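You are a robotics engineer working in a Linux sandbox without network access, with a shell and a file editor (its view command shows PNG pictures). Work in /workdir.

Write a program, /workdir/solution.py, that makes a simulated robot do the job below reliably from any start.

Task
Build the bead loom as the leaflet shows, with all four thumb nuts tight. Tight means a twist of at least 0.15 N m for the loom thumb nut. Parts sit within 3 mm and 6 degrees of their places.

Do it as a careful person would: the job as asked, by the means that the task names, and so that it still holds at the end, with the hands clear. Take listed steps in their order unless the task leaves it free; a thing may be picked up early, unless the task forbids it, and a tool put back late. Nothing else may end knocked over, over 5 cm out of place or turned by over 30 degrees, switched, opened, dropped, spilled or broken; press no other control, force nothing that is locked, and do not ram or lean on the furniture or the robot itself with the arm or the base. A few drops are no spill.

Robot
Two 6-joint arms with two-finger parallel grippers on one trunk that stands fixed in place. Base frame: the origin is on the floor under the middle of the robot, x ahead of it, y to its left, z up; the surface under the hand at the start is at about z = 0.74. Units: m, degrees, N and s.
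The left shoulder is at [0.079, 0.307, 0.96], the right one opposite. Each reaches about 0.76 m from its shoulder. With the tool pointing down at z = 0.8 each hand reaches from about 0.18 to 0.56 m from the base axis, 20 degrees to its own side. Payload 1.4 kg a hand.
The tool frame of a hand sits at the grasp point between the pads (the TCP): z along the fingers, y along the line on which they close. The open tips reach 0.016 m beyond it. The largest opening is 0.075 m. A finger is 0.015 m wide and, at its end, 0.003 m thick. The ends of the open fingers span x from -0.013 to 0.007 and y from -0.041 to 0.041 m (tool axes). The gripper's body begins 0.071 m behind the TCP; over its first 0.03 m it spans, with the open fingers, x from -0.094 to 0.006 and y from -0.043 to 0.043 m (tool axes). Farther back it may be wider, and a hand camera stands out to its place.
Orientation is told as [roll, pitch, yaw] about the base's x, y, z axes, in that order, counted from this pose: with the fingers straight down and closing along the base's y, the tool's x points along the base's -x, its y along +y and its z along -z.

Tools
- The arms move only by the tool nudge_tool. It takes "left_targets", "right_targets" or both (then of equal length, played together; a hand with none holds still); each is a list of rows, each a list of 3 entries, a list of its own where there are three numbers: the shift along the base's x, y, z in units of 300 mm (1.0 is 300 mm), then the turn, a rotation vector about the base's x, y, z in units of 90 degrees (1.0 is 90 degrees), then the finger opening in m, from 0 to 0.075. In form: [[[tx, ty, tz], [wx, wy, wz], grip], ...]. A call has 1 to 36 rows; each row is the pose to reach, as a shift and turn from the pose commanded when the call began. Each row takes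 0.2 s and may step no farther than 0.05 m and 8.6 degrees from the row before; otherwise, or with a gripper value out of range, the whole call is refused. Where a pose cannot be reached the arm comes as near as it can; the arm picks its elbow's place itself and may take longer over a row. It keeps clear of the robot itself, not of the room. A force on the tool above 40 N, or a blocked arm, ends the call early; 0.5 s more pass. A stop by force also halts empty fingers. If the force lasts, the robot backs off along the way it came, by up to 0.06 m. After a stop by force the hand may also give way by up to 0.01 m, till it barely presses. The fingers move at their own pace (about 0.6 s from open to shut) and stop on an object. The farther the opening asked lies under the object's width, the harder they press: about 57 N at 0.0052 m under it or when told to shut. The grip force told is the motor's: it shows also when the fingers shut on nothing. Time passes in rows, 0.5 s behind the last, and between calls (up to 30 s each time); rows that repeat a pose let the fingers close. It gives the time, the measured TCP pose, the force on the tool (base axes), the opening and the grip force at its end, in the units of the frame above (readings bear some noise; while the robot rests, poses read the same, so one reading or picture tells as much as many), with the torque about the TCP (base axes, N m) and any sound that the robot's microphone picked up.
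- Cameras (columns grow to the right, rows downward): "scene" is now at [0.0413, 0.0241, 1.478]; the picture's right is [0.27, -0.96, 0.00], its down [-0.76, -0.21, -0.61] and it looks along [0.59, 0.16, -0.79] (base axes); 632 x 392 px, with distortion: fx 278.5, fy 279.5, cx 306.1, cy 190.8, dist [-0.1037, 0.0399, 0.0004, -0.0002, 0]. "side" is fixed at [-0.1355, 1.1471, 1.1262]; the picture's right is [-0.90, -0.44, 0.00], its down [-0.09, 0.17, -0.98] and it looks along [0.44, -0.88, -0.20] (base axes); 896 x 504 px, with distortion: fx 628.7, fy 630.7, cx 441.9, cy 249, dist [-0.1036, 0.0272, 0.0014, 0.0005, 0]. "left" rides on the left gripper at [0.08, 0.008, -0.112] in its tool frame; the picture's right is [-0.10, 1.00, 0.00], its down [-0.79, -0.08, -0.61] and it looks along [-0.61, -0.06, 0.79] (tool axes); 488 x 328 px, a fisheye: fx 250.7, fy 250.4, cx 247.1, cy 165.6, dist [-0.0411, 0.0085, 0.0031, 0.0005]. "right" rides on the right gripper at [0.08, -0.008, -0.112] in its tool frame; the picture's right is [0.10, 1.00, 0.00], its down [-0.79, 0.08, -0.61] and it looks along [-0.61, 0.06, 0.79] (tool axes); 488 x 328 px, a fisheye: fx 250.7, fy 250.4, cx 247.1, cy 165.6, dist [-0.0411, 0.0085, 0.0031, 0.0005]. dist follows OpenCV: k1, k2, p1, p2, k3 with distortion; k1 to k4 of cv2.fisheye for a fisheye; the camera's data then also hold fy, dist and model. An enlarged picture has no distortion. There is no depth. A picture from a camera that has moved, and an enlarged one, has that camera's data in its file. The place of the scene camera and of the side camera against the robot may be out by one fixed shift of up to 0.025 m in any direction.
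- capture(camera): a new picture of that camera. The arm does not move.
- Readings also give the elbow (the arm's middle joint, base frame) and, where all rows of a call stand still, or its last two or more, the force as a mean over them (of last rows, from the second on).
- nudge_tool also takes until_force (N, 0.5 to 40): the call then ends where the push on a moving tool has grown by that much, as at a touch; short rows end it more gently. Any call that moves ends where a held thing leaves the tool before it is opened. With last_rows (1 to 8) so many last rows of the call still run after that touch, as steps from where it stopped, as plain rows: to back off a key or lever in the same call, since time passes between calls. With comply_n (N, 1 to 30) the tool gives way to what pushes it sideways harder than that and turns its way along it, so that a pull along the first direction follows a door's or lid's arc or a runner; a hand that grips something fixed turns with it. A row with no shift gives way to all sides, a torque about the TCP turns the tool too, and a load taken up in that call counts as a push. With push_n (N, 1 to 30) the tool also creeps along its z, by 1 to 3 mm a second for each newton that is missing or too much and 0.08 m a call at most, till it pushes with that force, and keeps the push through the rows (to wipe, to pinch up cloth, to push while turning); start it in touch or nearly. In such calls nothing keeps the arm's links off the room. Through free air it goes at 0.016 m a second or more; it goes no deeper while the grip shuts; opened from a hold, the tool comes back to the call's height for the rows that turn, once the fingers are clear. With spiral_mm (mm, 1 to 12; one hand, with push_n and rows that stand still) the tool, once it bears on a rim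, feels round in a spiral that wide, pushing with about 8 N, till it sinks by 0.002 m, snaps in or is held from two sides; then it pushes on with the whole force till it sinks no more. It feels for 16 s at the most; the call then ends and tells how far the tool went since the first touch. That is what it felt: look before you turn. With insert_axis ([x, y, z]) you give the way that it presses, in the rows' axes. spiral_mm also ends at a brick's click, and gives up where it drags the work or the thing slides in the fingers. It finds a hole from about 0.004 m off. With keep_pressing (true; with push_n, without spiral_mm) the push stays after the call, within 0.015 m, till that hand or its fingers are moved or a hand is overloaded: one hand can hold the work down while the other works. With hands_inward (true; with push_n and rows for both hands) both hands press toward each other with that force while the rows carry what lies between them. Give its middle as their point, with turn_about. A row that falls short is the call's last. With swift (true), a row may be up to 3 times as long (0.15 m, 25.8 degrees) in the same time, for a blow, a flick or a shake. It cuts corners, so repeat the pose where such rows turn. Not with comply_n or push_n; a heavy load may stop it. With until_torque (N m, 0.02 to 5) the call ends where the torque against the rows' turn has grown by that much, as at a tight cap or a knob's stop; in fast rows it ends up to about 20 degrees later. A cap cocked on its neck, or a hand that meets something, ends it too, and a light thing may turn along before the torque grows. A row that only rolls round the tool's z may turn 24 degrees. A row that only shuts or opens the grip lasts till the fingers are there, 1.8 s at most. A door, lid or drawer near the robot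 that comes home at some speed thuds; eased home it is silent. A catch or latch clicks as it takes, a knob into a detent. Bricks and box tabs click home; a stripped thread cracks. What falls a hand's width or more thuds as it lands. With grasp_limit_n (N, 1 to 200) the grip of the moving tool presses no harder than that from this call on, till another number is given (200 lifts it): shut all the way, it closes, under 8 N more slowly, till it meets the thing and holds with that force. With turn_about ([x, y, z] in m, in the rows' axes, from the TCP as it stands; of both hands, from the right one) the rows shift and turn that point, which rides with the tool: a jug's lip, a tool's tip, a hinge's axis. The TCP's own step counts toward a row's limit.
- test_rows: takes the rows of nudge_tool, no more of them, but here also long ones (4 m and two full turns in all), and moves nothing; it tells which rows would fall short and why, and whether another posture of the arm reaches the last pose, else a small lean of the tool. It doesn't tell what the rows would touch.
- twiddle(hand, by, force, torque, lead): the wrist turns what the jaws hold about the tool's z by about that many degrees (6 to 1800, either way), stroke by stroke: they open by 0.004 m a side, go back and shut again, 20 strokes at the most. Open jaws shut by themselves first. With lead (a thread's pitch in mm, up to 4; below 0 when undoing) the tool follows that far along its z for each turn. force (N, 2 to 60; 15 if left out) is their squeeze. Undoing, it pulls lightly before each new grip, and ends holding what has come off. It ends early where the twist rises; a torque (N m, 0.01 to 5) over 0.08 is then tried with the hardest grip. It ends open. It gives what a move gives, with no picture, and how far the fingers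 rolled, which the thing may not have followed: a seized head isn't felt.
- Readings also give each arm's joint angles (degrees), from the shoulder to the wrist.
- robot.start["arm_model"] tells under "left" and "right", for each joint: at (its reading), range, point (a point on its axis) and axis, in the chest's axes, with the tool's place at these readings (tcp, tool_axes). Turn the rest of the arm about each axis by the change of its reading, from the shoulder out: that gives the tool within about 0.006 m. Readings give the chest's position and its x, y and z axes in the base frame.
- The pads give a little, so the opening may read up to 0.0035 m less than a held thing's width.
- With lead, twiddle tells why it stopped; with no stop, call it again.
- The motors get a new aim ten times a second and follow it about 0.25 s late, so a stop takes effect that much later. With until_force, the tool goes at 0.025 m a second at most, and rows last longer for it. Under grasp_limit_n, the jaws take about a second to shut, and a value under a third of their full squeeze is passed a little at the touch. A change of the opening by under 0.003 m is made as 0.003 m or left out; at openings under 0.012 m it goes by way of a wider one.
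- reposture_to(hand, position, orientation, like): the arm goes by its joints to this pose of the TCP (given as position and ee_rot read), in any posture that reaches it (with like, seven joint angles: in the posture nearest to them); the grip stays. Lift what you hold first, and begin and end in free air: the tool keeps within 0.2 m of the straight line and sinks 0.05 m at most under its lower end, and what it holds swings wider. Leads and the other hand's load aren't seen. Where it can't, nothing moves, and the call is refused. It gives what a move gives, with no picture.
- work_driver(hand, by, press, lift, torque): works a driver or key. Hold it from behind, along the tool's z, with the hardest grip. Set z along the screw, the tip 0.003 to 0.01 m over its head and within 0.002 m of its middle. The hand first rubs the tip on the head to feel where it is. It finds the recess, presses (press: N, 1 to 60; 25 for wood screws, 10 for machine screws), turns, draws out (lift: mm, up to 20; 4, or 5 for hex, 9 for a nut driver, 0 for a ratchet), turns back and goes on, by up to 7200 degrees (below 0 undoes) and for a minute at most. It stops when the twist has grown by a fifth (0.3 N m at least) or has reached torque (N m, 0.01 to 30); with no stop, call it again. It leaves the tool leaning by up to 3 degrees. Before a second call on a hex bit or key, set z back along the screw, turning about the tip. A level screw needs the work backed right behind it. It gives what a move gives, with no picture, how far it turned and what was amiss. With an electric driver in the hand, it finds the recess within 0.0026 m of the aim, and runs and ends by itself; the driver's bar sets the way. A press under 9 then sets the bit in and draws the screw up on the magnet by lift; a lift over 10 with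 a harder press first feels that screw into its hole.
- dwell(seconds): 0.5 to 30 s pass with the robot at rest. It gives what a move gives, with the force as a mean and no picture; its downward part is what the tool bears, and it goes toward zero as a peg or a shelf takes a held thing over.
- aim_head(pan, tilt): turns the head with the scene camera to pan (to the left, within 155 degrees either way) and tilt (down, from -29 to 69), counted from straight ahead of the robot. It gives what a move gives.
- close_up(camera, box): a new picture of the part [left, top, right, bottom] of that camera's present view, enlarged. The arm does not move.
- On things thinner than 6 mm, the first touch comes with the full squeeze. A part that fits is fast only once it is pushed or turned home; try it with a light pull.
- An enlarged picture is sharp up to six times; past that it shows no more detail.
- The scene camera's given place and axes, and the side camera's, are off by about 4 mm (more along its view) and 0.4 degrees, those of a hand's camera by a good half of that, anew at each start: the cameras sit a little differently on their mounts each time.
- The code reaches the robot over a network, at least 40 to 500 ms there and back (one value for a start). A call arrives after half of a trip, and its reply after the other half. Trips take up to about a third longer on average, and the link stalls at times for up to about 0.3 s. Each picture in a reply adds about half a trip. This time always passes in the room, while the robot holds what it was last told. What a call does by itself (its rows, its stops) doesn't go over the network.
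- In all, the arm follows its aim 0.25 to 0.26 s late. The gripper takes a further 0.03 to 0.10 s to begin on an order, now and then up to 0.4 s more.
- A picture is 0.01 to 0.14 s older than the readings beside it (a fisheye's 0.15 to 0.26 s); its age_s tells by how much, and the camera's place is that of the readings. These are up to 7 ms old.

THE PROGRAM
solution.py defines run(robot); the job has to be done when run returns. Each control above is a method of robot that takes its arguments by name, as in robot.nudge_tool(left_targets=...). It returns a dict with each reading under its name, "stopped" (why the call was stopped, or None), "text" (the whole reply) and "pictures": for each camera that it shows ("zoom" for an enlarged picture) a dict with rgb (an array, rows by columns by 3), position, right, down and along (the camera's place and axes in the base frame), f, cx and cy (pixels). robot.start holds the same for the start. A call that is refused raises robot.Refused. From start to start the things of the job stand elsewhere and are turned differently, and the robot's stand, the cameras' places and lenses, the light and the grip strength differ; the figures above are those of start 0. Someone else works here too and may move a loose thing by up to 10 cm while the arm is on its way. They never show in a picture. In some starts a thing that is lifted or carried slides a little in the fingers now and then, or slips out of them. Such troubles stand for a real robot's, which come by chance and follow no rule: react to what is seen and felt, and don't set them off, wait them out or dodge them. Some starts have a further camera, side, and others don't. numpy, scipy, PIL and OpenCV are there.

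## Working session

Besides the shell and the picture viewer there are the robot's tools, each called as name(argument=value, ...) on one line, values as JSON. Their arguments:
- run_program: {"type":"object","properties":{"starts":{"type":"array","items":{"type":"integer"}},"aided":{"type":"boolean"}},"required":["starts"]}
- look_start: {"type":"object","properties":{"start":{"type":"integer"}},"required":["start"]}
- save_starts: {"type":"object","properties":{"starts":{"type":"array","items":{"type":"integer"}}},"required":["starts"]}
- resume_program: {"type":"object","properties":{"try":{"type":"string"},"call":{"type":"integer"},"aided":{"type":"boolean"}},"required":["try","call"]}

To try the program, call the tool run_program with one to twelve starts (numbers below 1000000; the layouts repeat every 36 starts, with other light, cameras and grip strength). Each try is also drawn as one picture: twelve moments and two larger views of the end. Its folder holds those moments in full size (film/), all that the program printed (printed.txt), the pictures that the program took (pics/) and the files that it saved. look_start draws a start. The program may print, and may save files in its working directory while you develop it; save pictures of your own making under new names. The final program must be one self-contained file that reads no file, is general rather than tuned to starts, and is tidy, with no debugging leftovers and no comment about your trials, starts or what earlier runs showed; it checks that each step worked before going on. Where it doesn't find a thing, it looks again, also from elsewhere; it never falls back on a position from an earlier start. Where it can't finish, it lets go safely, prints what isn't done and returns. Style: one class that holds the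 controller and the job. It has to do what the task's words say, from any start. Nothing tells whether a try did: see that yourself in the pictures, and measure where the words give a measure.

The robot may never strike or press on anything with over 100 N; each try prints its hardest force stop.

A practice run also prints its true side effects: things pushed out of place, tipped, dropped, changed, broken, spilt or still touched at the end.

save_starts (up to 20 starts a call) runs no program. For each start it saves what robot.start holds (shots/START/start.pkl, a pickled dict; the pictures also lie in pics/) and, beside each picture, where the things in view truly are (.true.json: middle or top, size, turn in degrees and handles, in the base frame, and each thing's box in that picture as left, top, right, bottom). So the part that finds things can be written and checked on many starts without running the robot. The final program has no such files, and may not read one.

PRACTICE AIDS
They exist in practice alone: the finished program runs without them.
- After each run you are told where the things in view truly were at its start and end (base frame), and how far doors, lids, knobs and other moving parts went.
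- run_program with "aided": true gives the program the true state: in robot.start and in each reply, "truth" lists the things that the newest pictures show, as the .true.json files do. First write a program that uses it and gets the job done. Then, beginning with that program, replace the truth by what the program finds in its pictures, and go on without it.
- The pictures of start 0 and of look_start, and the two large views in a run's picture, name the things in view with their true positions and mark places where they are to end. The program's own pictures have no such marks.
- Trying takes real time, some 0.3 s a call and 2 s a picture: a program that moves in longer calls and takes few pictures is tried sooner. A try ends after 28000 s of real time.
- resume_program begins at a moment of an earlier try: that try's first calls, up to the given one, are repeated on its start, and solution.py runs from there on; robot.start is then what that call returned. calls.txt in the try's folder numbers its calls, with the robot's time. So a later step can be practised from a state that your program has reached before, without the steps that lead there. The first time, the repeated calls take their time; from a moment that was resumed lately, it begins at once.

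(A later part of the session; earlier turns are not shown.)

```bash
cd /workdir && cat src/f_robot.py | head -520
```

```text
# ----------------------------------------------------------------------------------- controller

WHOLE, WIDE, NEAR, FINGERS = [50, 0, 440, 200], [90, 0, 400, 190], [120, 0, 370, 200], [160, 90, 334, 250]
PATIENCE = 16  # setbacks before giving up
THREAD = .005  # how far a nut has to be screwed down after it meets the thread


def attitude(position, yaw, tilt=0):
    return shifted(turn(Z, yaw) @ turn(Y, -tilt) @ DOWN, position)


class LoomBuilder:
    """Surveys the table, does the next step of the leaflet, and starts over until the loom is complete.

    A step that goes wrong raises RuntimeError; the hands then let go and the step is planned afresh.
    """

    def __init__(self, robot):
        self.robot, self.reading = robot, robot.start
        self.scene, self.tiles, self.tight = None, None, set()
        self.arms = [Record(name=name, side=side, error=np.zeros(9), drift=np.eye(4), sightings=[], mishaps=[],
                            opening=.075, load=None) for name, side in (("left", 1), ("right", -1))]
        for arm in self.arms:
            arm.aim = self.joints(arm)
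            arm.mount = arm.given_mount = inv(self.read_tool(arm)) @ camera_pose(self.reading["pictures"][arm.name])

    # ---- readings

    def call(self, control, **arguments):
        reply = getattr(self.robot, control)(**arguments)
        if "left_position" in reply:
            self.reading = reply
        return reply

    def read_tool(self, arm):
        rotation = Rotation.from_euler("xyz", self.reading[arm.name + "_ee_rot"], degrees=True).as_matrix()
        return pose(rotation, self.reading[arm.name + "_position"]) @ DOWN

    def joints(self, arm):
        return inverse(arm.side, self.read_tool(arm))

    def tool(self, arm):
        return tool_at(arm, self.joints(arm))

    def width(self, arm):
        return self.reading[arm.name + "_grip_width"]

    # ---- moving

    def play(self, paths, **options):
        """Leads arms through rows of joint angles, aiming ahead by each joint's friction; tells of a stop."""
        aims = []
        for arm, rows in paths:
            at, aim = self.joints(arm), [arm.aim]
            for q in [*rows, rows[-1]]:
                going = np.abs(q - at) > .06
                aim.append(np.where(going, q + JOINT_FRICTION * np.sign(q - at),
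                                    np.clip(aim[-1], q - JOINT_FRICTION, q + JOINT_FRICTION)))
                at = np.where(going, q, at)
            aims.append((arm, np.array(aim)))
        for first in range(0, len(paths[0][1]) + 1, 36):
            targets = {}
            for arm, aim in aims:
                poses = forward(arm.side, aim[first:first + 37])
                steps = [step_to(poses[0], T) for T in poses[1:]]
                targets[arm.name + "_targets"] = [[(step[:3] / .3).tolist(), (step[3:] / DEG / 90).tolist(), arm.opening]
                                                  for step in steps]
            stopped = self.call("nudge_tool", **targets, **options)["stopped"]
            for arm, aim in aims:
                arm.aim = self.joints(arm) if stopped else aim[first:first + 37][-1]
                self.check_load(arm)
            if stopped and not any(name.startswith("until") for name in options):
                raise RuntimeError(f"a move was stopped: {stopped}")
            if stopped:
                return True
        return False

    def follow(self, arm, rows, **options):
        """Plays rows in free air, and learns from where the arm comes to rest."""
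        self.play([(arm, rows)], **options)
        q = self.joints(arm)
        arm.aim = q + np.clip(arm.aim + .7 * (q - rows[-1]) - q, -1.6 * JOINT_FRICTION, 1.6 * JOINT_FRICTION)

    def rows_to(self, arm, goal, shift):
        return spaced(arm.side, [self.joints(arm), *joints_for(arm, straight(self.tool(arm), goal, shift))])

    def line(self, arm, goal):
        self.follow(arm, self.rows_to(arm, goal, .025))

    def settle(self, arm, goal, tolerance=.7):
        """Goes to goal, and corrects until the tool is within tolerance (mm) of it."""
        for _ in range(5):
            if norm(step_to(self.tool(arm), goal) / spread(tolerance, tolerance)) < 1:
                break
            self.line(arm, goal)

    def feel(self, arm, goal, force=8):
        """Goes straight toward goal until something is in the way; gives the distance that is left."""
        way = goal[:3, 3] - self.tool(arm)[:3, 3]
        left, way = norm(way), unit(way)
        for _ in range(5):
            stopped = self.play([(arm, self.rows_to(arm, goal, .005))], until_force=force)
            before, left = left, (goal[:3, 3] - self.tool(arm)[:3, 3]) @ way
            if not stopped or left < .004 or before - left < .0015:
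                break
            goal = shifted(self.tool(arm), left * way)
        return left

    def travel(self, arm, goal):
        """Goes to goal by a way over the top of things."""
        points = hand_points(max(arm.opening, self.width(arm)))
        if arm.load is not None:
            edges = KINDS[arm.load.part.kind].shape.edges
            points = np.vstack([points, apply(arm.load.T, edges[::len(edges) // 150 + 1, :3])])
        stops = [self.joints(arm), joints_for(arm, goal)]
        if self.scene is not None:
            stops = route(arm, obstacles(self.scene, arm.load and arm.load.part), stops[0], goal, points)
        arm.drift = np.eye(4)
        self.follow(arm, spaced(arm.side, [*stops[:-1], joints_for(arm, goal)]))

    def park(self, arm):
        """Takes the arm out of the head camera's view."""
        goal = attitude([.19, .5, 1], 45) if arm.side > 0 else attitude([.22, -.42, 1], -30)
        if norm(step_to(self.tool(arm), goal)[:3]) > .04:
            self.travel(arm, goal)

    def grip(self, arms, opening, **options):
        for arm in arms:
            arm.opening = float(np.clip(opening, 0, .075))
        self.call("nudge_tool", **{arm.name + "_targets": [[[0, 0, 0], [0, 0, 0], arm.opening]] for arm in arms}, **options)

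    def back_away(self, arm, rise=.02):
        way = [T for tools in way_out(self.tool(arm), rise)[1:] for T in [tools]]
        poses = np.vstack([straight(self.tool(arm), way[0], .012), straight(*way, .025)])
        self.follow(arm, spaced(arm.side, [self.joints(arm), *joints_for(arm, poses)]))

    def check_load(self, arm):
        if arm.load is not None and self.width(arm) < arm.load.width - .005:
            part, arm.load = arm.load.part, None
            self.scene.parts = [other for other in self.scene.parts if other is not part]
            raise RuntimeError(f"the {part.kind} left the fingers")

    # ---- looking

    def zoom(self, camera, window):
        return self.call("close_up", camera=camera, box=window)["pictures"]["zoom"]

    def look(self, arm, window):
        picture = self.zoom(arm.name, window)
        q = inverse(arm.side, camera_pose(picture) @ inv(arm.given_mount))
        view = make_view(picture["rgb"], picture["f"], (picture["cx"], picture["cy"]), tool_at(arm, q) @ arm.mount)
        view.q, view.hand = q, hand_solids(self.width(arm))
        return view

    def screens(self, arm, view):
        """The solids of the hand and of what it holds."""
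        held = [] if arm.load is None else [placed(KINDS[arm.load.part.kind].shape, arm.load.T)]
        return placed(join(view.hand, *held), tool_at(arm, view.q)).solids

    def take_bearings(self, arm, view, s, doubt=(4, 1.5), reach=20, tilts=(0,)):
        """Corrects the tool's pose by where a shape of known place shows; tells whether it showed."""
        tool, screens = tool_at(arm, view.q), self.screens(arm, view)
        pivot = pose(position=tool[:3, 3])
        s, deviation = placed(s, inv(pivot)), spread(*doubt)
        trials = [pivot @ turn(X, a) @ turn(Y, b) @ turn(Z, c) for a in tilts for b in tilts for c in tilts]
        starts = [pivot] + [T for _, T in slide(view, s, trials, reach, screens)[:3]]
        found = max((fit([view], s, pivot, deviation, screens, T) for T in starts), key=lambda result: result.gain)
        if found.score < .22:
            return False
        tool = pivot @ inv(found.T) @ tool
        arm.sightings.append(sighting(view.q, tool, found.information - np.diag(deviation ** -2.)))
        calibrate(arm)
        arm.drift = tool @ inv(calibrated(arm.side, view.q, arm.error))
        view.T = tool @ arm.mount
        return True

    def find_near(self, arm, view, part):
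        """The part's pose in a hand camera's view, if it is within some millimetres of the expected one."""
        k, others = KINDS[part.kind], solids_of(self.scene, part) + self.screens(arm, view)
        starts = [part.T, slide(view, k.shape, [part.T], 24, others)[0][1]]
        found = max((fit([view], k.shape, part.T, spread((3, 3, 1.2), (2.5, 2.5, 4)), others, T) for T in starts),
                    key=lambda result: result.gain)
        if found.score > .3 and norm(point(found.T, k.middle) - point(part.T, k.middle)) < .009:
            return found.T
        yaw = np.arctan2(part.T[1, 0], part.T[0, 0]) / DEG
        found = identify(view, self.scene, k, point(part.T, k.middle), yaw, others, 30)
        if found.score > .38:
            part.T, part.score, part.merit = found.T, 0, 1
        else:
            part.misses += 1
        raise RuntimeError(f"the {part.kind} does not lie as it was seen")

    def study_load(self, arm, s):
        """Looks how the part lies in the fingers, and how the tool stands to the shape."""
        load, view = arm.load, self.look(arm, NEAR)
        k = KINDS[load.part.kind]
        own = Record(**{**vars(view), "T": arm.mount})
        for _ in range(3):
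            held, deviation = placed(k.shape, load.taken), spread((2, .5, 1.2), (.7, 2, .7))
            matches = slide(own, held, turn(Y, np.arange(-24, 25, 3)), 50, view.hand.solids)
            found = max((fit([own], held, np.eye(4), deviation, view.hand.solids, T)
                         for T in [np.eye(4)] + [T for _, T in matches[:2]]), key=lambda result: result.gain)
            if found.score < .22:
                raise RuntimeError(f"the {load.part.kind} does not lie in the fingers as expected")
            load.T = found.T @ load.taken
            if norm(step_to(np.eye(4), found.T) / deviation) < 1.6:
                break
            load.taken = load.T
        if not self.take_bearings(arm, view, s):
            raise RuntimeError("the hand camera does not show what is expected")

    def find_mount(self, arm):
        """Finds where the hand's camera sits against the fingers."""
        self.grip([arm], .04)
        view = self.look(arm, FINGERS)
        grey = np.log(view.rgb.astype(np.float32) + 20).mean(2)
        grey = np.clip(grey - np.percentile(grey, 15), .25, .8).astype(np.float32)
        view.T, view.tone = arm.given_mount, cv2.GaussianBlur(np.dstack([grey, 0 * grey, 0 * grey]), (0, 0), .8)
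        fingers = finger_edges(self.width(arm))
        found = fit([view], fingers, np.eye(4), spread(3, .3), start=slide(view, fingers, [np.eye(4)], 30)[0][1])
        if found.score > .2:
            arm.mount = inv(found.T) @ arm.given_mount

    def calibrate_arm(self, arm):
        """Looks at the table from postures as unlike as those of the job."""
        y = self.scene.base[1, 3]
        for x, out, z, yaw, tilt in ((.46, .08, .93, -25, 15), (.46, .14, .9, -85, 0), (.43, .2, .9, 55, 0),
                                     (.54, .12, .89, -15, 38), (.42, 0, .89, -20, 5)):
            self.travel(arm, attitude([x, y + arm.side * out, z], arm.side * yaw, tilt))
            rough = len(arm.sightings) < 2
            self.take_bearings(arm, self.look(arm, WIDE), scene_shape(self.scene), (20, 4) if rough else (8, 2.5), 40,
                               (-4, 0, 4) if rough else (0,))
        self.park(arm)
        if len(arm.sightings) < 3:
            raise RuntimeError(f"the {arm.name} hand's camera does not show the table as expected")

    def find_table(self):
        """Aims the head, finds the board, and takes the first pictures around it."""
        for pan, tilt in ((3, 56), (0, 50), (8, 60)):
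            self.call("aim_head", pan=pan, tilt=tilt)
            picture = self.call("capture", camera="scene")["pictures"]["scene"]
            middle = np.array([.5, .02])
            for _ in range(2):
                self.tiles = tiles_around(picture, middle)
                pictures = [self.zoom("scene", tile) for tile in self.tiles]
                board = find_board(overhead_view(pictures, camera_pose(picture), middle)).T[:2, 3]
                if np.abs(board - middle).max() < .03:
                    self.scene = first_scene(pictures, middle)
                    break
                middle = np.clip(board, (.4, -.15), (.65, .2))
            if self.scene is not None:
                return pictures
        raise RuntimeError("the board and the base do not show")

    def search(self, name):
        """Looks with the hand cameras for a part that the head camera does not see."""
        scene = self.scene
        for x, out, yaw, lean in ((.57, .14, -80, 25), (.44, .14, -80, 0), (.55, .3, 80, 20), (.3, .2, -60, 0), (.36, .34, 60, 0)):
            for arm in self.arms:
                goal = shifted(turn(Y, -lean) @ attitude([0, 0, 0], arm.side * yaw), [x, arm.side * out, .93])
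                self.travel(arm, goal)
                view = self.look(arm, WHOLE)
                self.take_bearings(arm, view, scene_shape(scene))
                self.park(arm)
                picture = dict(rgb=view.rgb, f=view.f, cx=view.centre[0], cy=view.centre[1])
                view = overhead_view([picture], view.T, scene.middle)
                find_parts(view, scene, colour_masks(view, scene.board), name)
                if any(part.kind == name and part.place is None for part in scene.parts):
                    return

    def survey(self):
        """Brings the scene up to date from the head camera; at first, also calibrates the arms."""
        for arm in self.arms:
            self.park(arm)
        pictures = self.find_table() if self.scene is None else [self.zoom("scene", tile) for tile in self.tiles]
        scene = self.scene
        view = overhead_view(pictures, scene.head, scene.middle)
        if not follow_loom(view, scene):
            raise RuntimeError("the loom does not show")
        scene.parts = [part for part in scene.parts if still_there(view, scene, part)]
        self.tight &= {part.place for part in scene.parts if part.kind == "nut"}
        add_new_parts(view, scene)
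        for arm in self.arms:
            if len(arm.sightings) < 3:
                self.find_mount(arm)
                self.calibrate_arm(arm)

    # ---- handling parts

    def pick(self, part, move):
        arm, k = move.arm, KINDS[part.kind]
        grasp, width, rise = k.grasps.tools[move.grasp], k.grasps.widths[move.grasp], rise_for(self.scene, k, part.T)
        arm.opening = float(move.opening)
        self.travel(arm, way_out(move.start @ grasp, rise)[2])
        view = self.look(arm, NEAR)
        if not self.take_bearings(arm, view, scene_shape(self.scene)):
            raise RuntimeError("the hand camera does not show what is expected")
        start = self.find_near(arm, view, part) @ inv(part.T) @ move.start
        way = way_out(start @ grasp, rise)
        arm.mishaps.append(way[0])
        self.settle(arm, way[1], 1.2)
        if self.feel(arm, way[0]) > .004:
            raise RuntimeError(f"the fingers met something on their way to the {part.kind}")
        self.settle(arm, way[0], 1.8)
        slip = step_to(np.eye(4), inv(self.tool(arm)) @ way[0]) * [1, 0, 1, 0, 1, 0]
        self.grip([arm], 0, grasp_limit_n=30 if k is KINDS["dish"] else 200)
        if not -.0045 < self.width(arm) - width < .002:
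            raise RuntimeError(f"the fingers did not close on the {part.kind} as expected")
        held = moved(np.eye(4), slip) @ inv(grasp)
        arm.load = Record(part=part, T=held, taken=held, width=self.width(arm), home=way)
        self.line(arm, way[1])

    def release(self, arm, room):
        arm.load = None
        self.grip([arm], self.width(arm) + .001 + 2 * room)
        self.back_away(arm)

    def set_down(self, arm, goal):
        """Puts the load down on a free spot."""
        part, world = arm.load.part, scene_shape(self.scene, arm.load.part)
        self.travel(arm, shifted(goal, .025 * Z) @ inv(arm.load.T))
        self.study_load(arm, world)
        self.line(arm, shifted(goal, .012 * Z) @ inv(arm.load.T))
        if self.feel(arm, shifted(goal, -.0015 * Z) @ inv(arm.load.T), 6) > .008:
            raise RuntimeError(f"the {part.kind} met something on its way down")
        part.T = goal
        self.release(arm, .007)

    def seat(self, arm, goal, place, room):
        """Lines the load up over its place on the loom, lowers it, and lets go once it is seen to sit."""
        part, loom, up = arm.load.part, loom_shape(self.scene), self.scene.base[:3, 2]
        k = KINDS[part.kind]
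        spare = THREAD * (k is KINDS["nut"])

        def tool_for(height):
            return shifted(goal, up * height) @ inv(arm.load.T)

        def height():
            return (point(self.tool(arm) @ arm.load.T, k.middle) - point(goal, k.middle)) @ up - spare

        self.travel(arm, tool_for(k.entry + .018))
        self.study_load(arm, loom)
        for _ in range(4):
            if not np.isfinite(strain(joints_for(arm, tool_for(spare)) * .97 + JOINT_LIMITS.mean(1) * .03)):
                break
            self.line(arm, tool_for(k.entry + .005))
            self.study_load(arm, loom)
            self.settle(arm, tool_for(k.entry + .003))
            self.feel(arm, tool_for(spare - .003))
            if height() > .003:
                self.search_hole(arm, up)
                self.feel(arm, shifted(self.tool(arm), -up * max(height() + .003, MM)))
            self.study_load(arm, loom)
            if height() < .003:
                part.T, part.place = shifted(goal, up * spare), place
                return self.release(arm, room)
            self.line(arm, shifted(self.tool(arm), up * (k.entry + .01 - spare - height())))
        raise RuntimeError(f"the {part.kind} does not go into its place")

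    def search_hole(self, arm, up):
        self.call("nudge_tool", **{arm.name + "_targets": [[[0, 0, 0], [0, 0, 0], arm.opening]] * 2},
                  push_n=5, spiral_mm=6, insert_axis=(-up).tolist())
        arm.aim = self.joints(arm)
        self.check_load(arm)

    def carry(self, part, move):
        if not np.isfinite(move.cost):
            raise RuntimeError(f"there is no way to take the {part.kind}")
        self.pick(part, move)
        if move.place is None:
            self.set_down(move.arm, move.goal)
        else:
            self.seat(move.arm, move.goal, move.place, .6 * KINDS[part.kind].grasps.rooms[move.grasp])
        move.arm.mishaps.pop()

    def let_go(self):
        """After a setback: puts any load back where it was taken from, opens the fingers and backs away."""
        for arm in self.arms:
            if arm.load is not None:
                home = arm.load.home
                rise = rise_for(self.scene, KINDS[arm.load.part.kind], self.tool(arm) @ arm.load.T)
                self.line(arm, shifted(self.tool(arm), (rise + .01) * Z))
                self.travel(arm, home[1])
                self.feel(arm, home[0], 6)
            if self.tool(arm)[2, 3] < .87:
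                self.release(arm, .006) if arm.opening == 0 else self.back_away(arm)

    # ---- the job

    def bring_base(self):
        """Clears the way, then carries the base by two studs to where both arms reach all its places."""
        scene, shift = self.scene, plan_base(self.scene)
        if shift.in_way:
            moves = [(part, plan_aside(self.arms, scene, part, shift)) for part in shift.in_way]
            return self.carry(*min(moves, key=lambda option: option[1].cost))
        handles = plan_handles(self.arms, scene, shift.goal)
        if any(handle is None for handle in handles):
            raise RuntimeError("there is no way to take the base")
        for arm, handle in zip(self.arms, handles):
            way, arm.opening = way_out(handle, .03), STUD_OPENING
            self.travel(arm, way[2])
            if not self.take_bearings(arm, self.look(arm, NEAR), loom_shape(scene)):
                raise RuntimeError("the base is not where it was")
            self.line(arm, way[1])
            if self.feel(arm, way[0]) > .004:
                raise RuntimeError("the fingers met something on their way to a stud")
        self.grip(self.arms, 0, grasp_limit_n=200)
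        if min(self.width(arm) for arm in self.arms) < .002:
            raise RuntimeError("the fingers missed a stud")
        start, end = (lifted_base(T, np.mean(handles, axis=0)[:3, 3], scene.base) for T in (scene.base, shift.goal))
        way = [straight(scene.base, start, .005), straight(start, end, .012), straight(end, shift.goal, .004)]
        shifts = np.vstack(way) @ inv(scene.base)
        stopped = self.play([(arm, joints_for(arm, shifts @ self.tool(arm))) for arm in self.arms], until_force=25)
        move_loom(scene, shifted(shift.goal, (self.tool(self.arms[0]) - shifts[-1] @ handles[0])[:3, 3] * [1, 1, 0]))
        self.grip(self.arms, self.width(self.arms[0]) + .02)
        for arm in self.arms:
            self.back_away(arm, .03)
        if stopped:
            raise RuntimeError("the base met something")

    def add_part(self, name, free):
        """Makes the best next move with a loose part of this kind; the far places are filled first."""
        scene, k = self.scene, KINDS[name]
        if not any(part.kind == name and part.place is None for part in scene.parts):
            self.search(name)
        parts = [part for part in scene.parts if part.kind == name and part.place is None]
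        if not parts:
            raise RuntimeError(f"no loose {name} shows")
        out = {place: (scene.base @ k.places[place])[0, 3] for place in free}
        places = [place for place in free if out[place] > max(out.values()) - .04]
        for detours in (0, 3):
            moves = [(part, plan_move(self.arms, scene, part, places, loom_zone(scene.base), detours)) for part in parts]
            part, move = min(moves, key=lambda option: option[1].cost + 4 * (option[0].merit < CERTAIN))
            if move.cost < 5.5:
                break
        self.carry(part, move)

    def tighten(self, nut):
        """Screws a nut down stroke by stroke, until it resists the twist that counts as tight, with a reserve."""
        arm, tools = plan_strokes(self.arms, self.scene, nut)
        if len(tools) < 6:
            raise RuntimeError("there is no room to turn a nut")
        loom, above = loom_shape(self.scene, nut), shifted(tools, .018 * Z)
        marks, corrections = [len(tools) - 1, len(tools) // 2, 0], []
        arm.opening = NUT_OPENING
        self.travel(arm, shifted(above[-1], .012 * Z))
        for before, i in zip(marks[:1] + marks, marks):
            self.follow(arm, spaced(arm.side, [self.joints(arm), *joints_for(arm, above[i:before + 1][::-1][::-3][::-1])]))
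            if not self.take_bearings(arm, self.look(arm, NEAR), loom):
                raise RuntimeError("the loom is not where it was")
            corrections.append(joints_for(arm, tools[i]))
        rows = joints_for(arm, tools)
        corrections = np.array(corrections) - rows[marks]
        rows += np.array([np.interp(np.arange(len(tools)), marks[::-1], column[::-1]) for column in corrections.T]).T
        if self.feel(arm, tools[0]) > .003:
            raise RuntimeError("the fingers met something on their way to a nut")
        firm = False
        for _ in range(4 + int(3200 / 5 / len(rows))):
            self.grip([arm], 0, grasp_limit_n=200 if firm else 45)
            if not .016 < self.width(arm) < .023:
                raise RuntimeError("the fingers did not close on a nut as expected")
            if firm:
                stopped = self.play([(arm, spaced(arm.side, rows[:13], degrees=3))], until_torque=.22)
            else:
                stopped = self.play([(arm, rows[np.r_[1:len(rows) - 1:3, -1]])], until_torque=.15, swift=True)
            self.grip([arm], NUT_OPENING)
            if firm and stopped:
                break
            firm, reached = stopped, np.abs(rows - self.joints(arm)).sum(1).argmin()
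            self.follow(arm, rows[np.r_[reached:0:-3, 0]], swift=True)
        self.back_away(arm)
        view = self.look(arm, NEAR)
        seat = self.scene.base @ KINDS["nut"].places[nut.place]
        if self.take_bearings(arm, view, loom):
            trials = [fit([view], KINDS["nut"].shape, T, spread((.5, .5, 3), .5), self.screens(arm, view))
                      for T in (seat, shifted(seat, THREAD * Z))]
            nut.T = max(trials, key=lambda result: result.gain).T
        if not (firm and stopped and nut.T[2, 3] - seat[2, 3] < .002):
            raise RuntimeError("a nut is not tight yet")
        self.tight.add(nut.place)

    def undone(self):
        """The kinds that are not complete, in the leaflet's order, each with its free places."""
        parts = [] if self.scene is None else self.scene.parts
        kinds = []
        for name, k in KINDS.items():
            seated = [part for part in parts if part.kind == name and part.place is not None]
            free = [place for place in range(len(k.places)) if all(part.place != place for part in seated)]
            if free or name == "nut" and len(self.tight) < len(seated):
                kinds.append((name, free))
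        return kinds

    def advance(self):
        name, free = self.undone()[0]
        loose = [part for part in self.scene.parts if part.kind == "nut" and part.place not in {None, *self.tight}]
        if farthest_reach(self.scene.base) > .533 or self.scene.base[0, 3] < .41:
            self.bring_base()
        elif name == "nut" and loose:
            self.tighten(loose[0])
        else:
            self.add_part(name, free)

    def build(self):
        setbacks = 0
        for _ in range(70):
            try:
                self.let_go()
                self.survey()
                if not self.undone() or setbacks >= PATIENCE:
                    break
                self.advance()
            except (RuntimeError, self.robot.Refused) as trouble:
                setbacks += 1
                print("Setback:", trouble)
                if setbacks > PATIENCE + 1:
                    break
        left = ", ".join(name + "s" * (len(KINDS[name].places) > 1) for name, _ in self.undone())
        print(f"Not done: {left}." if left else "The loom is built and its four nuts are tight.")
```

```bash
cd /workdir && cat src/a_geom.py src/b_parts.py
```

```text
"""Builds the bead loom in the leaflet's order.

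The head camera finds the board, the base and the loose parts by fitting their outlines. The hand
cameras refine each grasp and each placing, and their sightings calibrate the arms. A part that lies
too far out or the wrong way up is first set down somewhere better.

Lengths are in metres, except in the outlines of parts and fingers (millimetres). Angles are degrees.
"""
from types import SimpleNamespace as Record

import cv2
import numpy as np
from numpy.linalg import inv, norm
from scipy.ndimage import gaussian_filter1d
from scipy.optimize import least_squares
from scipy.spatial import ConvexHull
from scipy.spatial.distance import cdist
from scipy.spatial.transform import Rotation

MM = 1e-3
DEG = np.pi / 180
X, Y, Z = np.eye(3)


# ---------------------------------------------------------------------------------------- poses

def unit(v):
    return v / (norm(v, axis=-1, keepdims=True) + 1e-12)


def pose(rotation=np.eye(3), position=(0, 0, 0)):
    """One 4x4 pose, or a stack of them."""
    rotation, position = np.asarray(rotation), np.asarray(position)
    T = np.zeros(np.broadcast_shapes(rotation.shape[:-2], position.shape[:-1]) + (4, 4))
    T[..., :3, :3], T[..., :3, 3], T[..., 3, 3] = rotation, position, 1
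    return T


def turn(axis, degrees):
    """The pose (or stack of poses) of a turn about an axis through the origin."""
    K = np.cross(np.eye(3), axis)
    a = np.asarray(degrees)[..., None, None] * DEG
    return pose(np.eye(3) + np.sin(a) * K + (1 - np.cos(a)) * K @ K)


def at_mm(x, y, z):
    return pose(position=np.array([x, y, z]) * MM)


def shifted(T, shift):
    return pose(T[..., :3, :3], T[..., :3, 3] + shift)


def moved(T, step):
    """T shifted by step[:3] and turned on the spot by the rotation vector step[3:]."""
    return pose(Rotation.from_rotvec(step[3:]).as_matrix() @ T[:3, :3], T[:3, 3] + step[:3])


def step_to(T, goal):
    """The step that moves T to goal."""
    return np.r_[goal[:3, 3] - T[:3, 3], Rotation.from_matrix(goal[:3, :3] @ T[:3, :3].T).as_rotvec()]


def apply(T, points):
    return np.asarray(points) @ np.swapaxes(T[..., :3, :3], -1, -2) + T[..., None, :3, 3]


def point(T, p):
    return T[..., :3, :3] @ p + T[..., :3, 3]


def angle(a, b):
    return np.arccos(np.clip((a * b).sum(-1), -1, 1)) / DEG


def aligning(a, b):
    """The least rotation that takes the direction a to b."""
    axis = np.cross(a, b)
    if norm(axis) < 1e-6:
        axis = np.cross(a, Y if abs(a[1]) < .9 else X)
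    return turn(unit(axis), angle(a, b))


def spread(shift_mm, turn_degrees):
    """Standard deviations of a pose along and about the world's axes."""
    return np.r_[np.ones(3) * shift_mm * MM, np.ones(3) * turn_degrees * DEG]


# --------------------------------------------------------------------------------------- shapes
# A shape has edge samples and convex solids. A sample is a row: point, step along the edge, the
# normals of the two faces that meet there, and whether it only shows as an outline (a round wall).

def shape(edges=(), solids=()):
    return Record(edges=np.vstack([np.zeros((0, 13)), *edges]), solids=list(solids))


def join(*shapes):
    return shape([s.edges for s in shapes], [body for s in shapes for body in s.solids])


def placed(s, T):
    e, back = s.edges, inv(T)
    turned = (e[:, 3:12].reshape(-1, 3, 3) @ T[:3, :3].T).reshape(-1, 9)
    return shape([np.c_[apply(T, e[:, :3]), turned, e[:, 12]]],
                 [Record(points=apply(T, b.points), planes=b.planes @ back) for b in s.solids])


def solid(points):
    points = np.array(points, float) * MM
    return Record(points=points, planes=np.unique(ConvexHull(points).equations.round(7), axis=0))


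def box(xs, ys, zs):
    return solid([(x, y, z) for x in xs for y in ys for z in zs])


def edge(a, b, normal1, normal2, step, outline_only=False):
    a, b = np.array(a, float), np.array(b, float)
    n = max(1, int(norm(b - a) / step + .37))
    points = a + np.outer((np.arange(n) + .5) / n, b - a)
    return np.c_[points * MM, np.tile(np.r_[(b - a) / n * MM, normal1, normal2, outline_only], (n, 1))]


def prism(outline, half_width, step):
    """The edges of an outline in x and z (anticlockwise), drawn out along y."""
    corners = np.array(outline, float)
    ahead = np.roll(corners, -1, 0)
    way = unit(ahead - corners)
    normals = np.c_[way[:, 1], np.zeros(len(way)), -way[:, 0]]
    edges = []
    for i, ((x, z), (x2, z2)) in enumerate(zip(corners, ahead)):
        edges.append(edge((x, -half_width, z), (x, half_width, z), normals[i], normals[i - 1], step))
        for side in (-1, 1):
            y = side * half_width
            edges.append(edge((x, y, z), (x2, y, z2), normals[i], side * Y, step))
    return shape(edges)


def brick(half_length, half_width, bottom, top, step):
    outline = [(-half_length, bottom), (half_length, bottom), (half_length, top), (-half_length, top)]
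    body = box((-half_length, half_length), (-half_width, half_width), (bottom, top))
    return join(prism(outline, half_width, step), shape(solids=[body]))


def lathe(profile, step, at=(0, 0, 0), rims=None, walls=True):
    """A profile of (radius, z) turned about z; rims picks the corners that show as circles."""
    profile = np.array(profile, float)
    way = unit(np.diff(profile, axis=0))
    normals = np.c_[way[:, 1], -way[:, 0]]
    edges, solids = [], []

    def around(a, rz):
        return np.stack([rz[0] * np.cos(a), rz[0] * np.sin(a), rz[1] + 0 * a], -1)

    for i in range(1, len(profile) - 1) if rims is None else rims:
        length = 2 * np.pi * profile[i, 0]
        n = max(12, int(length / step + .37))
        a = np.arange(n) * 2 * np.pi / n
        edges.append(np.c_[(around(a, profile[i]) + at) * MM, around(a + np.pi / 2, (length / n * MM, 0)),
                           around(a, normals[i - 1]), around(a, normals[i]), np.zeros(n)])
    for low, high, normal in zip(profile, profile[1:], normals):
        if walls and normal[0] > .5 and high[1] - low[1] > 2:
            edges += [edge(around(a, low) + at, around(a, high) + at, around(a - 5 * DEG, normal),
                           around(a + 5 * DEG, normal), step, True) for a in np.arange(0, 360, 10) * DEG]
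            a = np.arange(0, 360, 22.5) * DEG
            solids.append(solid(np.vstack([around(a, low), around(a, high)]) + at))
    return shape(edges, solids)


def pin(x, y, foot, top, radius):
    return lathe([(0, foot), (radius, foot), (radius, top - 1), (radius - 1, top), (0, top)], 1.5, (x, y, 0), (3,))


def hole(x, z, radius, facing=1):
    """The mouth of a hole along z, in a face that looks up (1) or down (-1)."""
    mouth = lathe([(radius + 9, 0), (radius + .6, 0), (radius, -.6), (radius, -9)], 1, walls=False)
    return placed(mouth, at_mm(x, 0, z) @ turn(X, 90 - 90 * facing))


# ---------------------------------------------------------------------------------------- parts
# Each part's x runs along its length and its z points up as it sits in the loom.

STUDS = [(x, y) for y in (72, -12) for x in (-94, 94)]
PEG, RING = (-40, -60), (36, -60)
BOARD_LENGTH, BOARD_WIDTH, BOARD_TOP, TABLE_TOP = .78, .30, .75, .74


def base_shape():
    ring = lathe([(31, 16), (26.4, 16), (26.4, 22.6), (23.4, 22.6), (23.4, 16), (0, 16)], 2, (*RING, 0), (2, 3), False)
    return join(brick(150, 92, 4.3, 16, 3), ring, pin(*PEG, 16, 53, 3), *[pin(x, y, 16, 77.5, 2.4) for x, y in STUDS])


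def rail_shape():
    half = [(140, 0), (140, 36), (117.6, 36), (117.6, 18), (106.4, 18), (106.4, 36),
            (58.6, 36), (58.6, 20), (45.4, 20), (45.4, 36)]
    spans = [(-140, 140, 18), (-106.4, 106.4, 20), (-45.4, 45.4, 36)]
    spans += [(side * a, side * b, 36) for side in (-1, 1) for a, b in ((117.6, 140), (58.6, 106.4))]
    return join(prism(half + [(-x, z) for x, z in half[::-1]], 9, 3),
                shape(solids=[box((a, b), (-9, 9), (0, top)) for a, b, top in spans]),
                *[join(hole(side * 94, 36, 2.9), pin(side * 130, 0, 36, 45, 2.4)) for side in (-1, 1)])


def roller_shape():
    half = [(13, 30.5), (12, 31.5), (5, 31.5), (5, 53.5), (12.6, 53.5), (14.6, 55.5), (14.6, 63.5),
            (12.6, 65.5), (0, 65.5)]
    return placed(lathe([(r, -z) for r, z in half[::-1]] + half, 2), turn(Y, 90))


def comb_shape():
    outline = [(-32, 0), (32, 0), (32, 8), (54, 8), (54, 34), (-54, 34), (-54, 8), (-32, 8)]
    spring = lathe([(0, -30), (3.7, -30), (3.7, 30), (0, 30)], 3)
    return join(prism(outline, 6, 2), placed(spring, at_mm(0, 0, 37.4) @ turn(Y, 90)),
                shape(solids=[box((-54, 54), (-6, 6), (8, 34)), box((-32, 32), (-6, 6), (0, 34))]))


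def block_shape():
    return join(brick(27, 9, 0, 12, 1.5), *[hole(x, z, 2.9, up) for x in (-18, 18) for z, up in ((12, 1), (0, -1))])


def nut_shape():
    body = lathe([(0, 0), (6.3, 0), (6.3, 4.5), (10.8, 4.5), (10.8, 13.1), (9.7, 14), (0, 14)], 1)
    return join(body, hole(0, 14, 2.6), hole(0, 0, 2.6, -1))


def dish_shape():
    return lathe([(0, 0), (22, 0), (22, 20), (19, 20), (19, 3), (0, 3)], 2)


def spool_shape():
    body = lathe([(0, 0), (15, 0), (15, 2.5), (11.5, 2.5), (11.5, 29.5), (15, 29.5), (15, 32), (0, 32)], 1.5)
    return join(body, hole(0, 32, 3.7), hole(0, 0, 3.7, -1))


def finger_points():
    """Points on the finger that lies toward the tool's +y, counted from its inner face."""
    points = []
    for z in (16.5, 13, 9, 4, -2, -9, -16, -23, -30, -38, -46, -55):
        back = np.interp(z, (-55, -30, 16.5), (-94, -39, -9))
        thickness = np.interp(z, (-55, -40, -12, 16.5), (25, 19, 7.2, 3))
        points += [(x, y, z) for x in np.linspace(back, 6, int((6 - back) / 9) + 2) for y in (0, thickness)]
    return np.array(points) * MM


def body_points():
    """Points on the gripper's body, its camera and the wrist."""
    palm = [(x, y, -69) for x in np.linspace(-96, 8, 10) for y in np.linspace(-45, 45, 8)]
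    wrist = [(x, y, z) for x in (-96, -44, 8) for y in (-45, 0, 45) for z in (-100, -135, -170, -210)]
    rod = [(x, y, -112) for x in (25, 40, 55) for y in (-12, 0, 12)]
    camera = [(80 + .79 * up - .61 * ahead, y, .61 * up + .79 * ahead - 112)
              for up in (-14, 0, 14) for ahead in (-22, -10, 2, 13) for y in (-22, -11, 0, 11, 22)]
    return np.array(palm + wrist + rod + camera) * MM


FINGER, BODY = finger_points(), body_points()
FINGERTIP = np.array([-1.5, 0, 16.5]) * MM


def hand_points(opening):
    """Points on the whole hand in the tool's frame, for one opening or a list of them."""
    finger = FINGER + np.asarray(opening)[..., None, None] / 2 * Y
    return np.concatenate([finger, finger * [1, -1, 1], np.broadcast_to(BODY, finger.shape[:-2] + BODY.shape)], -2)


def hand_solids(opening):
    """What the hand hides from a camera, with a margin."""
    outline = [(-11, 18.5, 5), (8.5, 18.5, 5), (8.5, -62, 30), (-66, -62, 30)]
    fingers = [solid([(x, side * (opening / 2 / MM + y), z) for x, z, outer in outline for y in (-1.2, outer)])
               for side in (-1, 1)]
    return shape(solids=fingers + [box((-100, 12), (-60, 60), (-130, -62))])


def finger_edges(opening):
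    """The edges of the fingers that the hand's own camera sees."""
    corners = np.array([(-38.8, 0, -30), (-8.9, 0, 16.1), (4.4, 0, 17), (6.1, 2.2, 16.2), (6.1, 7.2, -12),
                        (6.2, 18.85, -40)]) + Y * (opening / 2 / MM + .4)
    return shape([edge(a * flip, b * flip, X, -Z, .6) for flip in ([1, 1, 1], [1, -1, 1])
                  for a, b in zip(corners, corners[1:])])


def grip(axis, width, xs, z, depth, cost=0., room=7):
    """Ways to close the fingers along axis on the points (x, 0, z), their tips up to depth beyond them."""
    return [(axis, width * MM, np.array([x, 0, z]) * MM, depth * MM, cost + abs(x) / 60, room * MM) for x in xs]


def grasps_of(outline, grips):
    """All tool poses in the part's frame for these grips that keep the hand clear of the part."""
    rows = []
    for axis, width, centre, depth, cost, room in grips:
        attitudes = turn(axis, np.arange(0, 360, 5)) @ aligning(Y, axis)
        for shallower, extra in ((0, 0), (2, .15), (4, .5), (5.5, 1.3)):
            tools = shifted(attitudes, centre) @ pose(position=Z * (depth - shallower * MM) - FINGERTIP)
            points = apply(tools, np.vstack([hand_points(width + 1.5 * MM), hand_points(width + 2 * room)]))
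            clear = np.ones(len(tools), bool)
            for body in outline.solids:
                near = ((points > body.points.min(0)) & (points < body.points.max(0))).all(-1)
                within = (points[near] @ body.planes[:, :3].T + body.planes[:, 3] < 0).all(-1)
                clear[np.nonzero(near)[0][within]] = False
            rows += [(T, width, room, cost + extra) for T in tools[clear]]
    tools, widths, rooms, costs = (np.array(column) for column in zip(*rows))
    return Record(tools=tools, widths=widths, rooms=rooms, costs=costs)


def kind(outline, middle, colours, probes, rests, grips, places, entry, round_about=None, two_sided=False):
    """All that is known of one kind of part.

    middle: the height of its middle. probes: places along x and the colour that shows there.
    rests: the ways that it can lie, each one move from the one before, as the direction of the part
    that points up and the lean from which it rights itself. places: where such parts sit on the base;
    entry: how far above that it begins to engage. same: the turns that leave it looking the same.
    """
    middle = Z * middle * MM
    same = turn(Z, np.arange(0, 360, 15 if round_about is Z else 180))
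    if round_about is X:
        same = (same[:, None] @ turn(X, np.arange(0, 360, 15))).reshape(-1, 4, 4)
    if two_sided:
        same = np.vstack([same, same @ pose(position=2 * middle) @ turn(X, 180)])
    return Record(shape=outline, middle=middle, colours=colours, probes=probes, rests=rests, places=places,
                  grasps=grasps_of(outline, grips), entry=entry * MM, round_about=round_about, same=same,
                  size=norm(outline.edges[:, :3] - middle, axis=1).max())


def across(x, z):
    return [at_mm(side * x, 30, z) @ turn(Z, 90) for side in (-1, 1)]


BOARD = join(brick(390, 150, -10, -2, 6), brick(387, 147, -2, 0, 6))
LEAFLET = placed(brick(212, 1.5, 0, 300, 6), turn(X, -30))
BASE = base_shape()

# In the order of the leaflet's steps.
KINDS = dict(
    rail=kind(rail_shape(), 18, ["brown"], [(x, "brown") for x in range(-130, 131, 20)], [(Z, 10), (Y, 20)],
              grip(Y, 18, (0, -15, 15, -30, 30), 24, 10) + grip(Y, 18, (-75, 75), 24, 12, 5)
              + grip(X, 47.8, (-82.5, 82.5), 28, 5, 6, room=3),
              [at_mm(0, y, 16) for y in (72, -12)], 61.5),
    roller=kind(roller_shape(), 0, ["pink", "wood"], [(-60, "pink"), (0, "wood"), (60, "pink")], [(Z, 5)],
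                grip(Y, 26, (0, -18, 18), 0, 10) + grip(Y, 29.2, (-59.5, 59.5), 0, 10, 1.5),
                across(112, 39), 19, round_about=X),
    comb=kind(comb_shape(), 20, ["wood"], [(x, "wood") for x in range(-48, 49, 12)], [(Z, 0), (X, 0), (Y, 20)],
              grip(Y, 12, (0, -18, 18), 24, 9) + grip(Y, 12, (-42, 42), 22, 9, 1) + grip(Z, 26, (-45, 45), 21, 4, 1),
              across(52, 28), 24),
    block=kind(block_shape(), 6, ["white"], [(x, "white") for x in (-24, -8, 0, 8, 24)], [(Z, 25), (Y, 10), (X, 0)],
               grip(Y, 18, (0, -8, 8, -17, 17), 6, 4) + grip(X, 54, [0], 6, 4, .4) + grip(X, 54, [0], 9, 2, 1.5)
               + grip(Z, 12, (0, -17, 17), 6, 6),
               [at_mm(x, y, 52) for y in (72, -12) for x in (-112, 112)], 25.5, two_sided=True),
    nut=kind(nut_shape(), 8, ["brass"], [(0, "brass")], [(Z, 18), (X, 12), (-Z, 20)],
             grip(Y, 21, [0], 9.5, 6) + grip(Y, 21, [0], 7, 3, .6),
             [at_mm(x, y, 64) for x, y in STUDS], 13.5, round_about=Z),
    dish=kind(dish_shape(), 10, ["teal"], [(0, "teal")], [(Z, 25), (X, 5), (-Z, 25)], grip(Y, 44, [0], 12, 4),
              [at_mm(*RING, 16)], 7, round_about=Z),
    spool=kind(spool_shape(), 16, ["white", "purple"], [(0, "purple")], [(Z, 20), (X, 20)], grip(Y, 30, [0], 16, 12),
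               [at_mm(*PEG, 16)], 37, round_about=Z, two_sided=True))


def closest_same(k, goal, T):
    """Of the poses that look like goal, the one whose attitude is closest to that of T."""
    options = goal @ k.same
    goal = options[(options[:, :3, :3] * T[:3, :3]).sum((1, 2)).argmax()]
    if k.round_about is not None:
        goal = goal @ turn(k.round_about, step_to(goal, T)[3:] @ goal[:3, :3] @ k.round_about / DEG)
    return goal


def rest_of(k, T):
    """The number of the rest that the pose is nearest to."""
    return int(np.argmax([((T @ k.same)[:, 2, :3] @ up).max() for up, _ in k.rests]))
```

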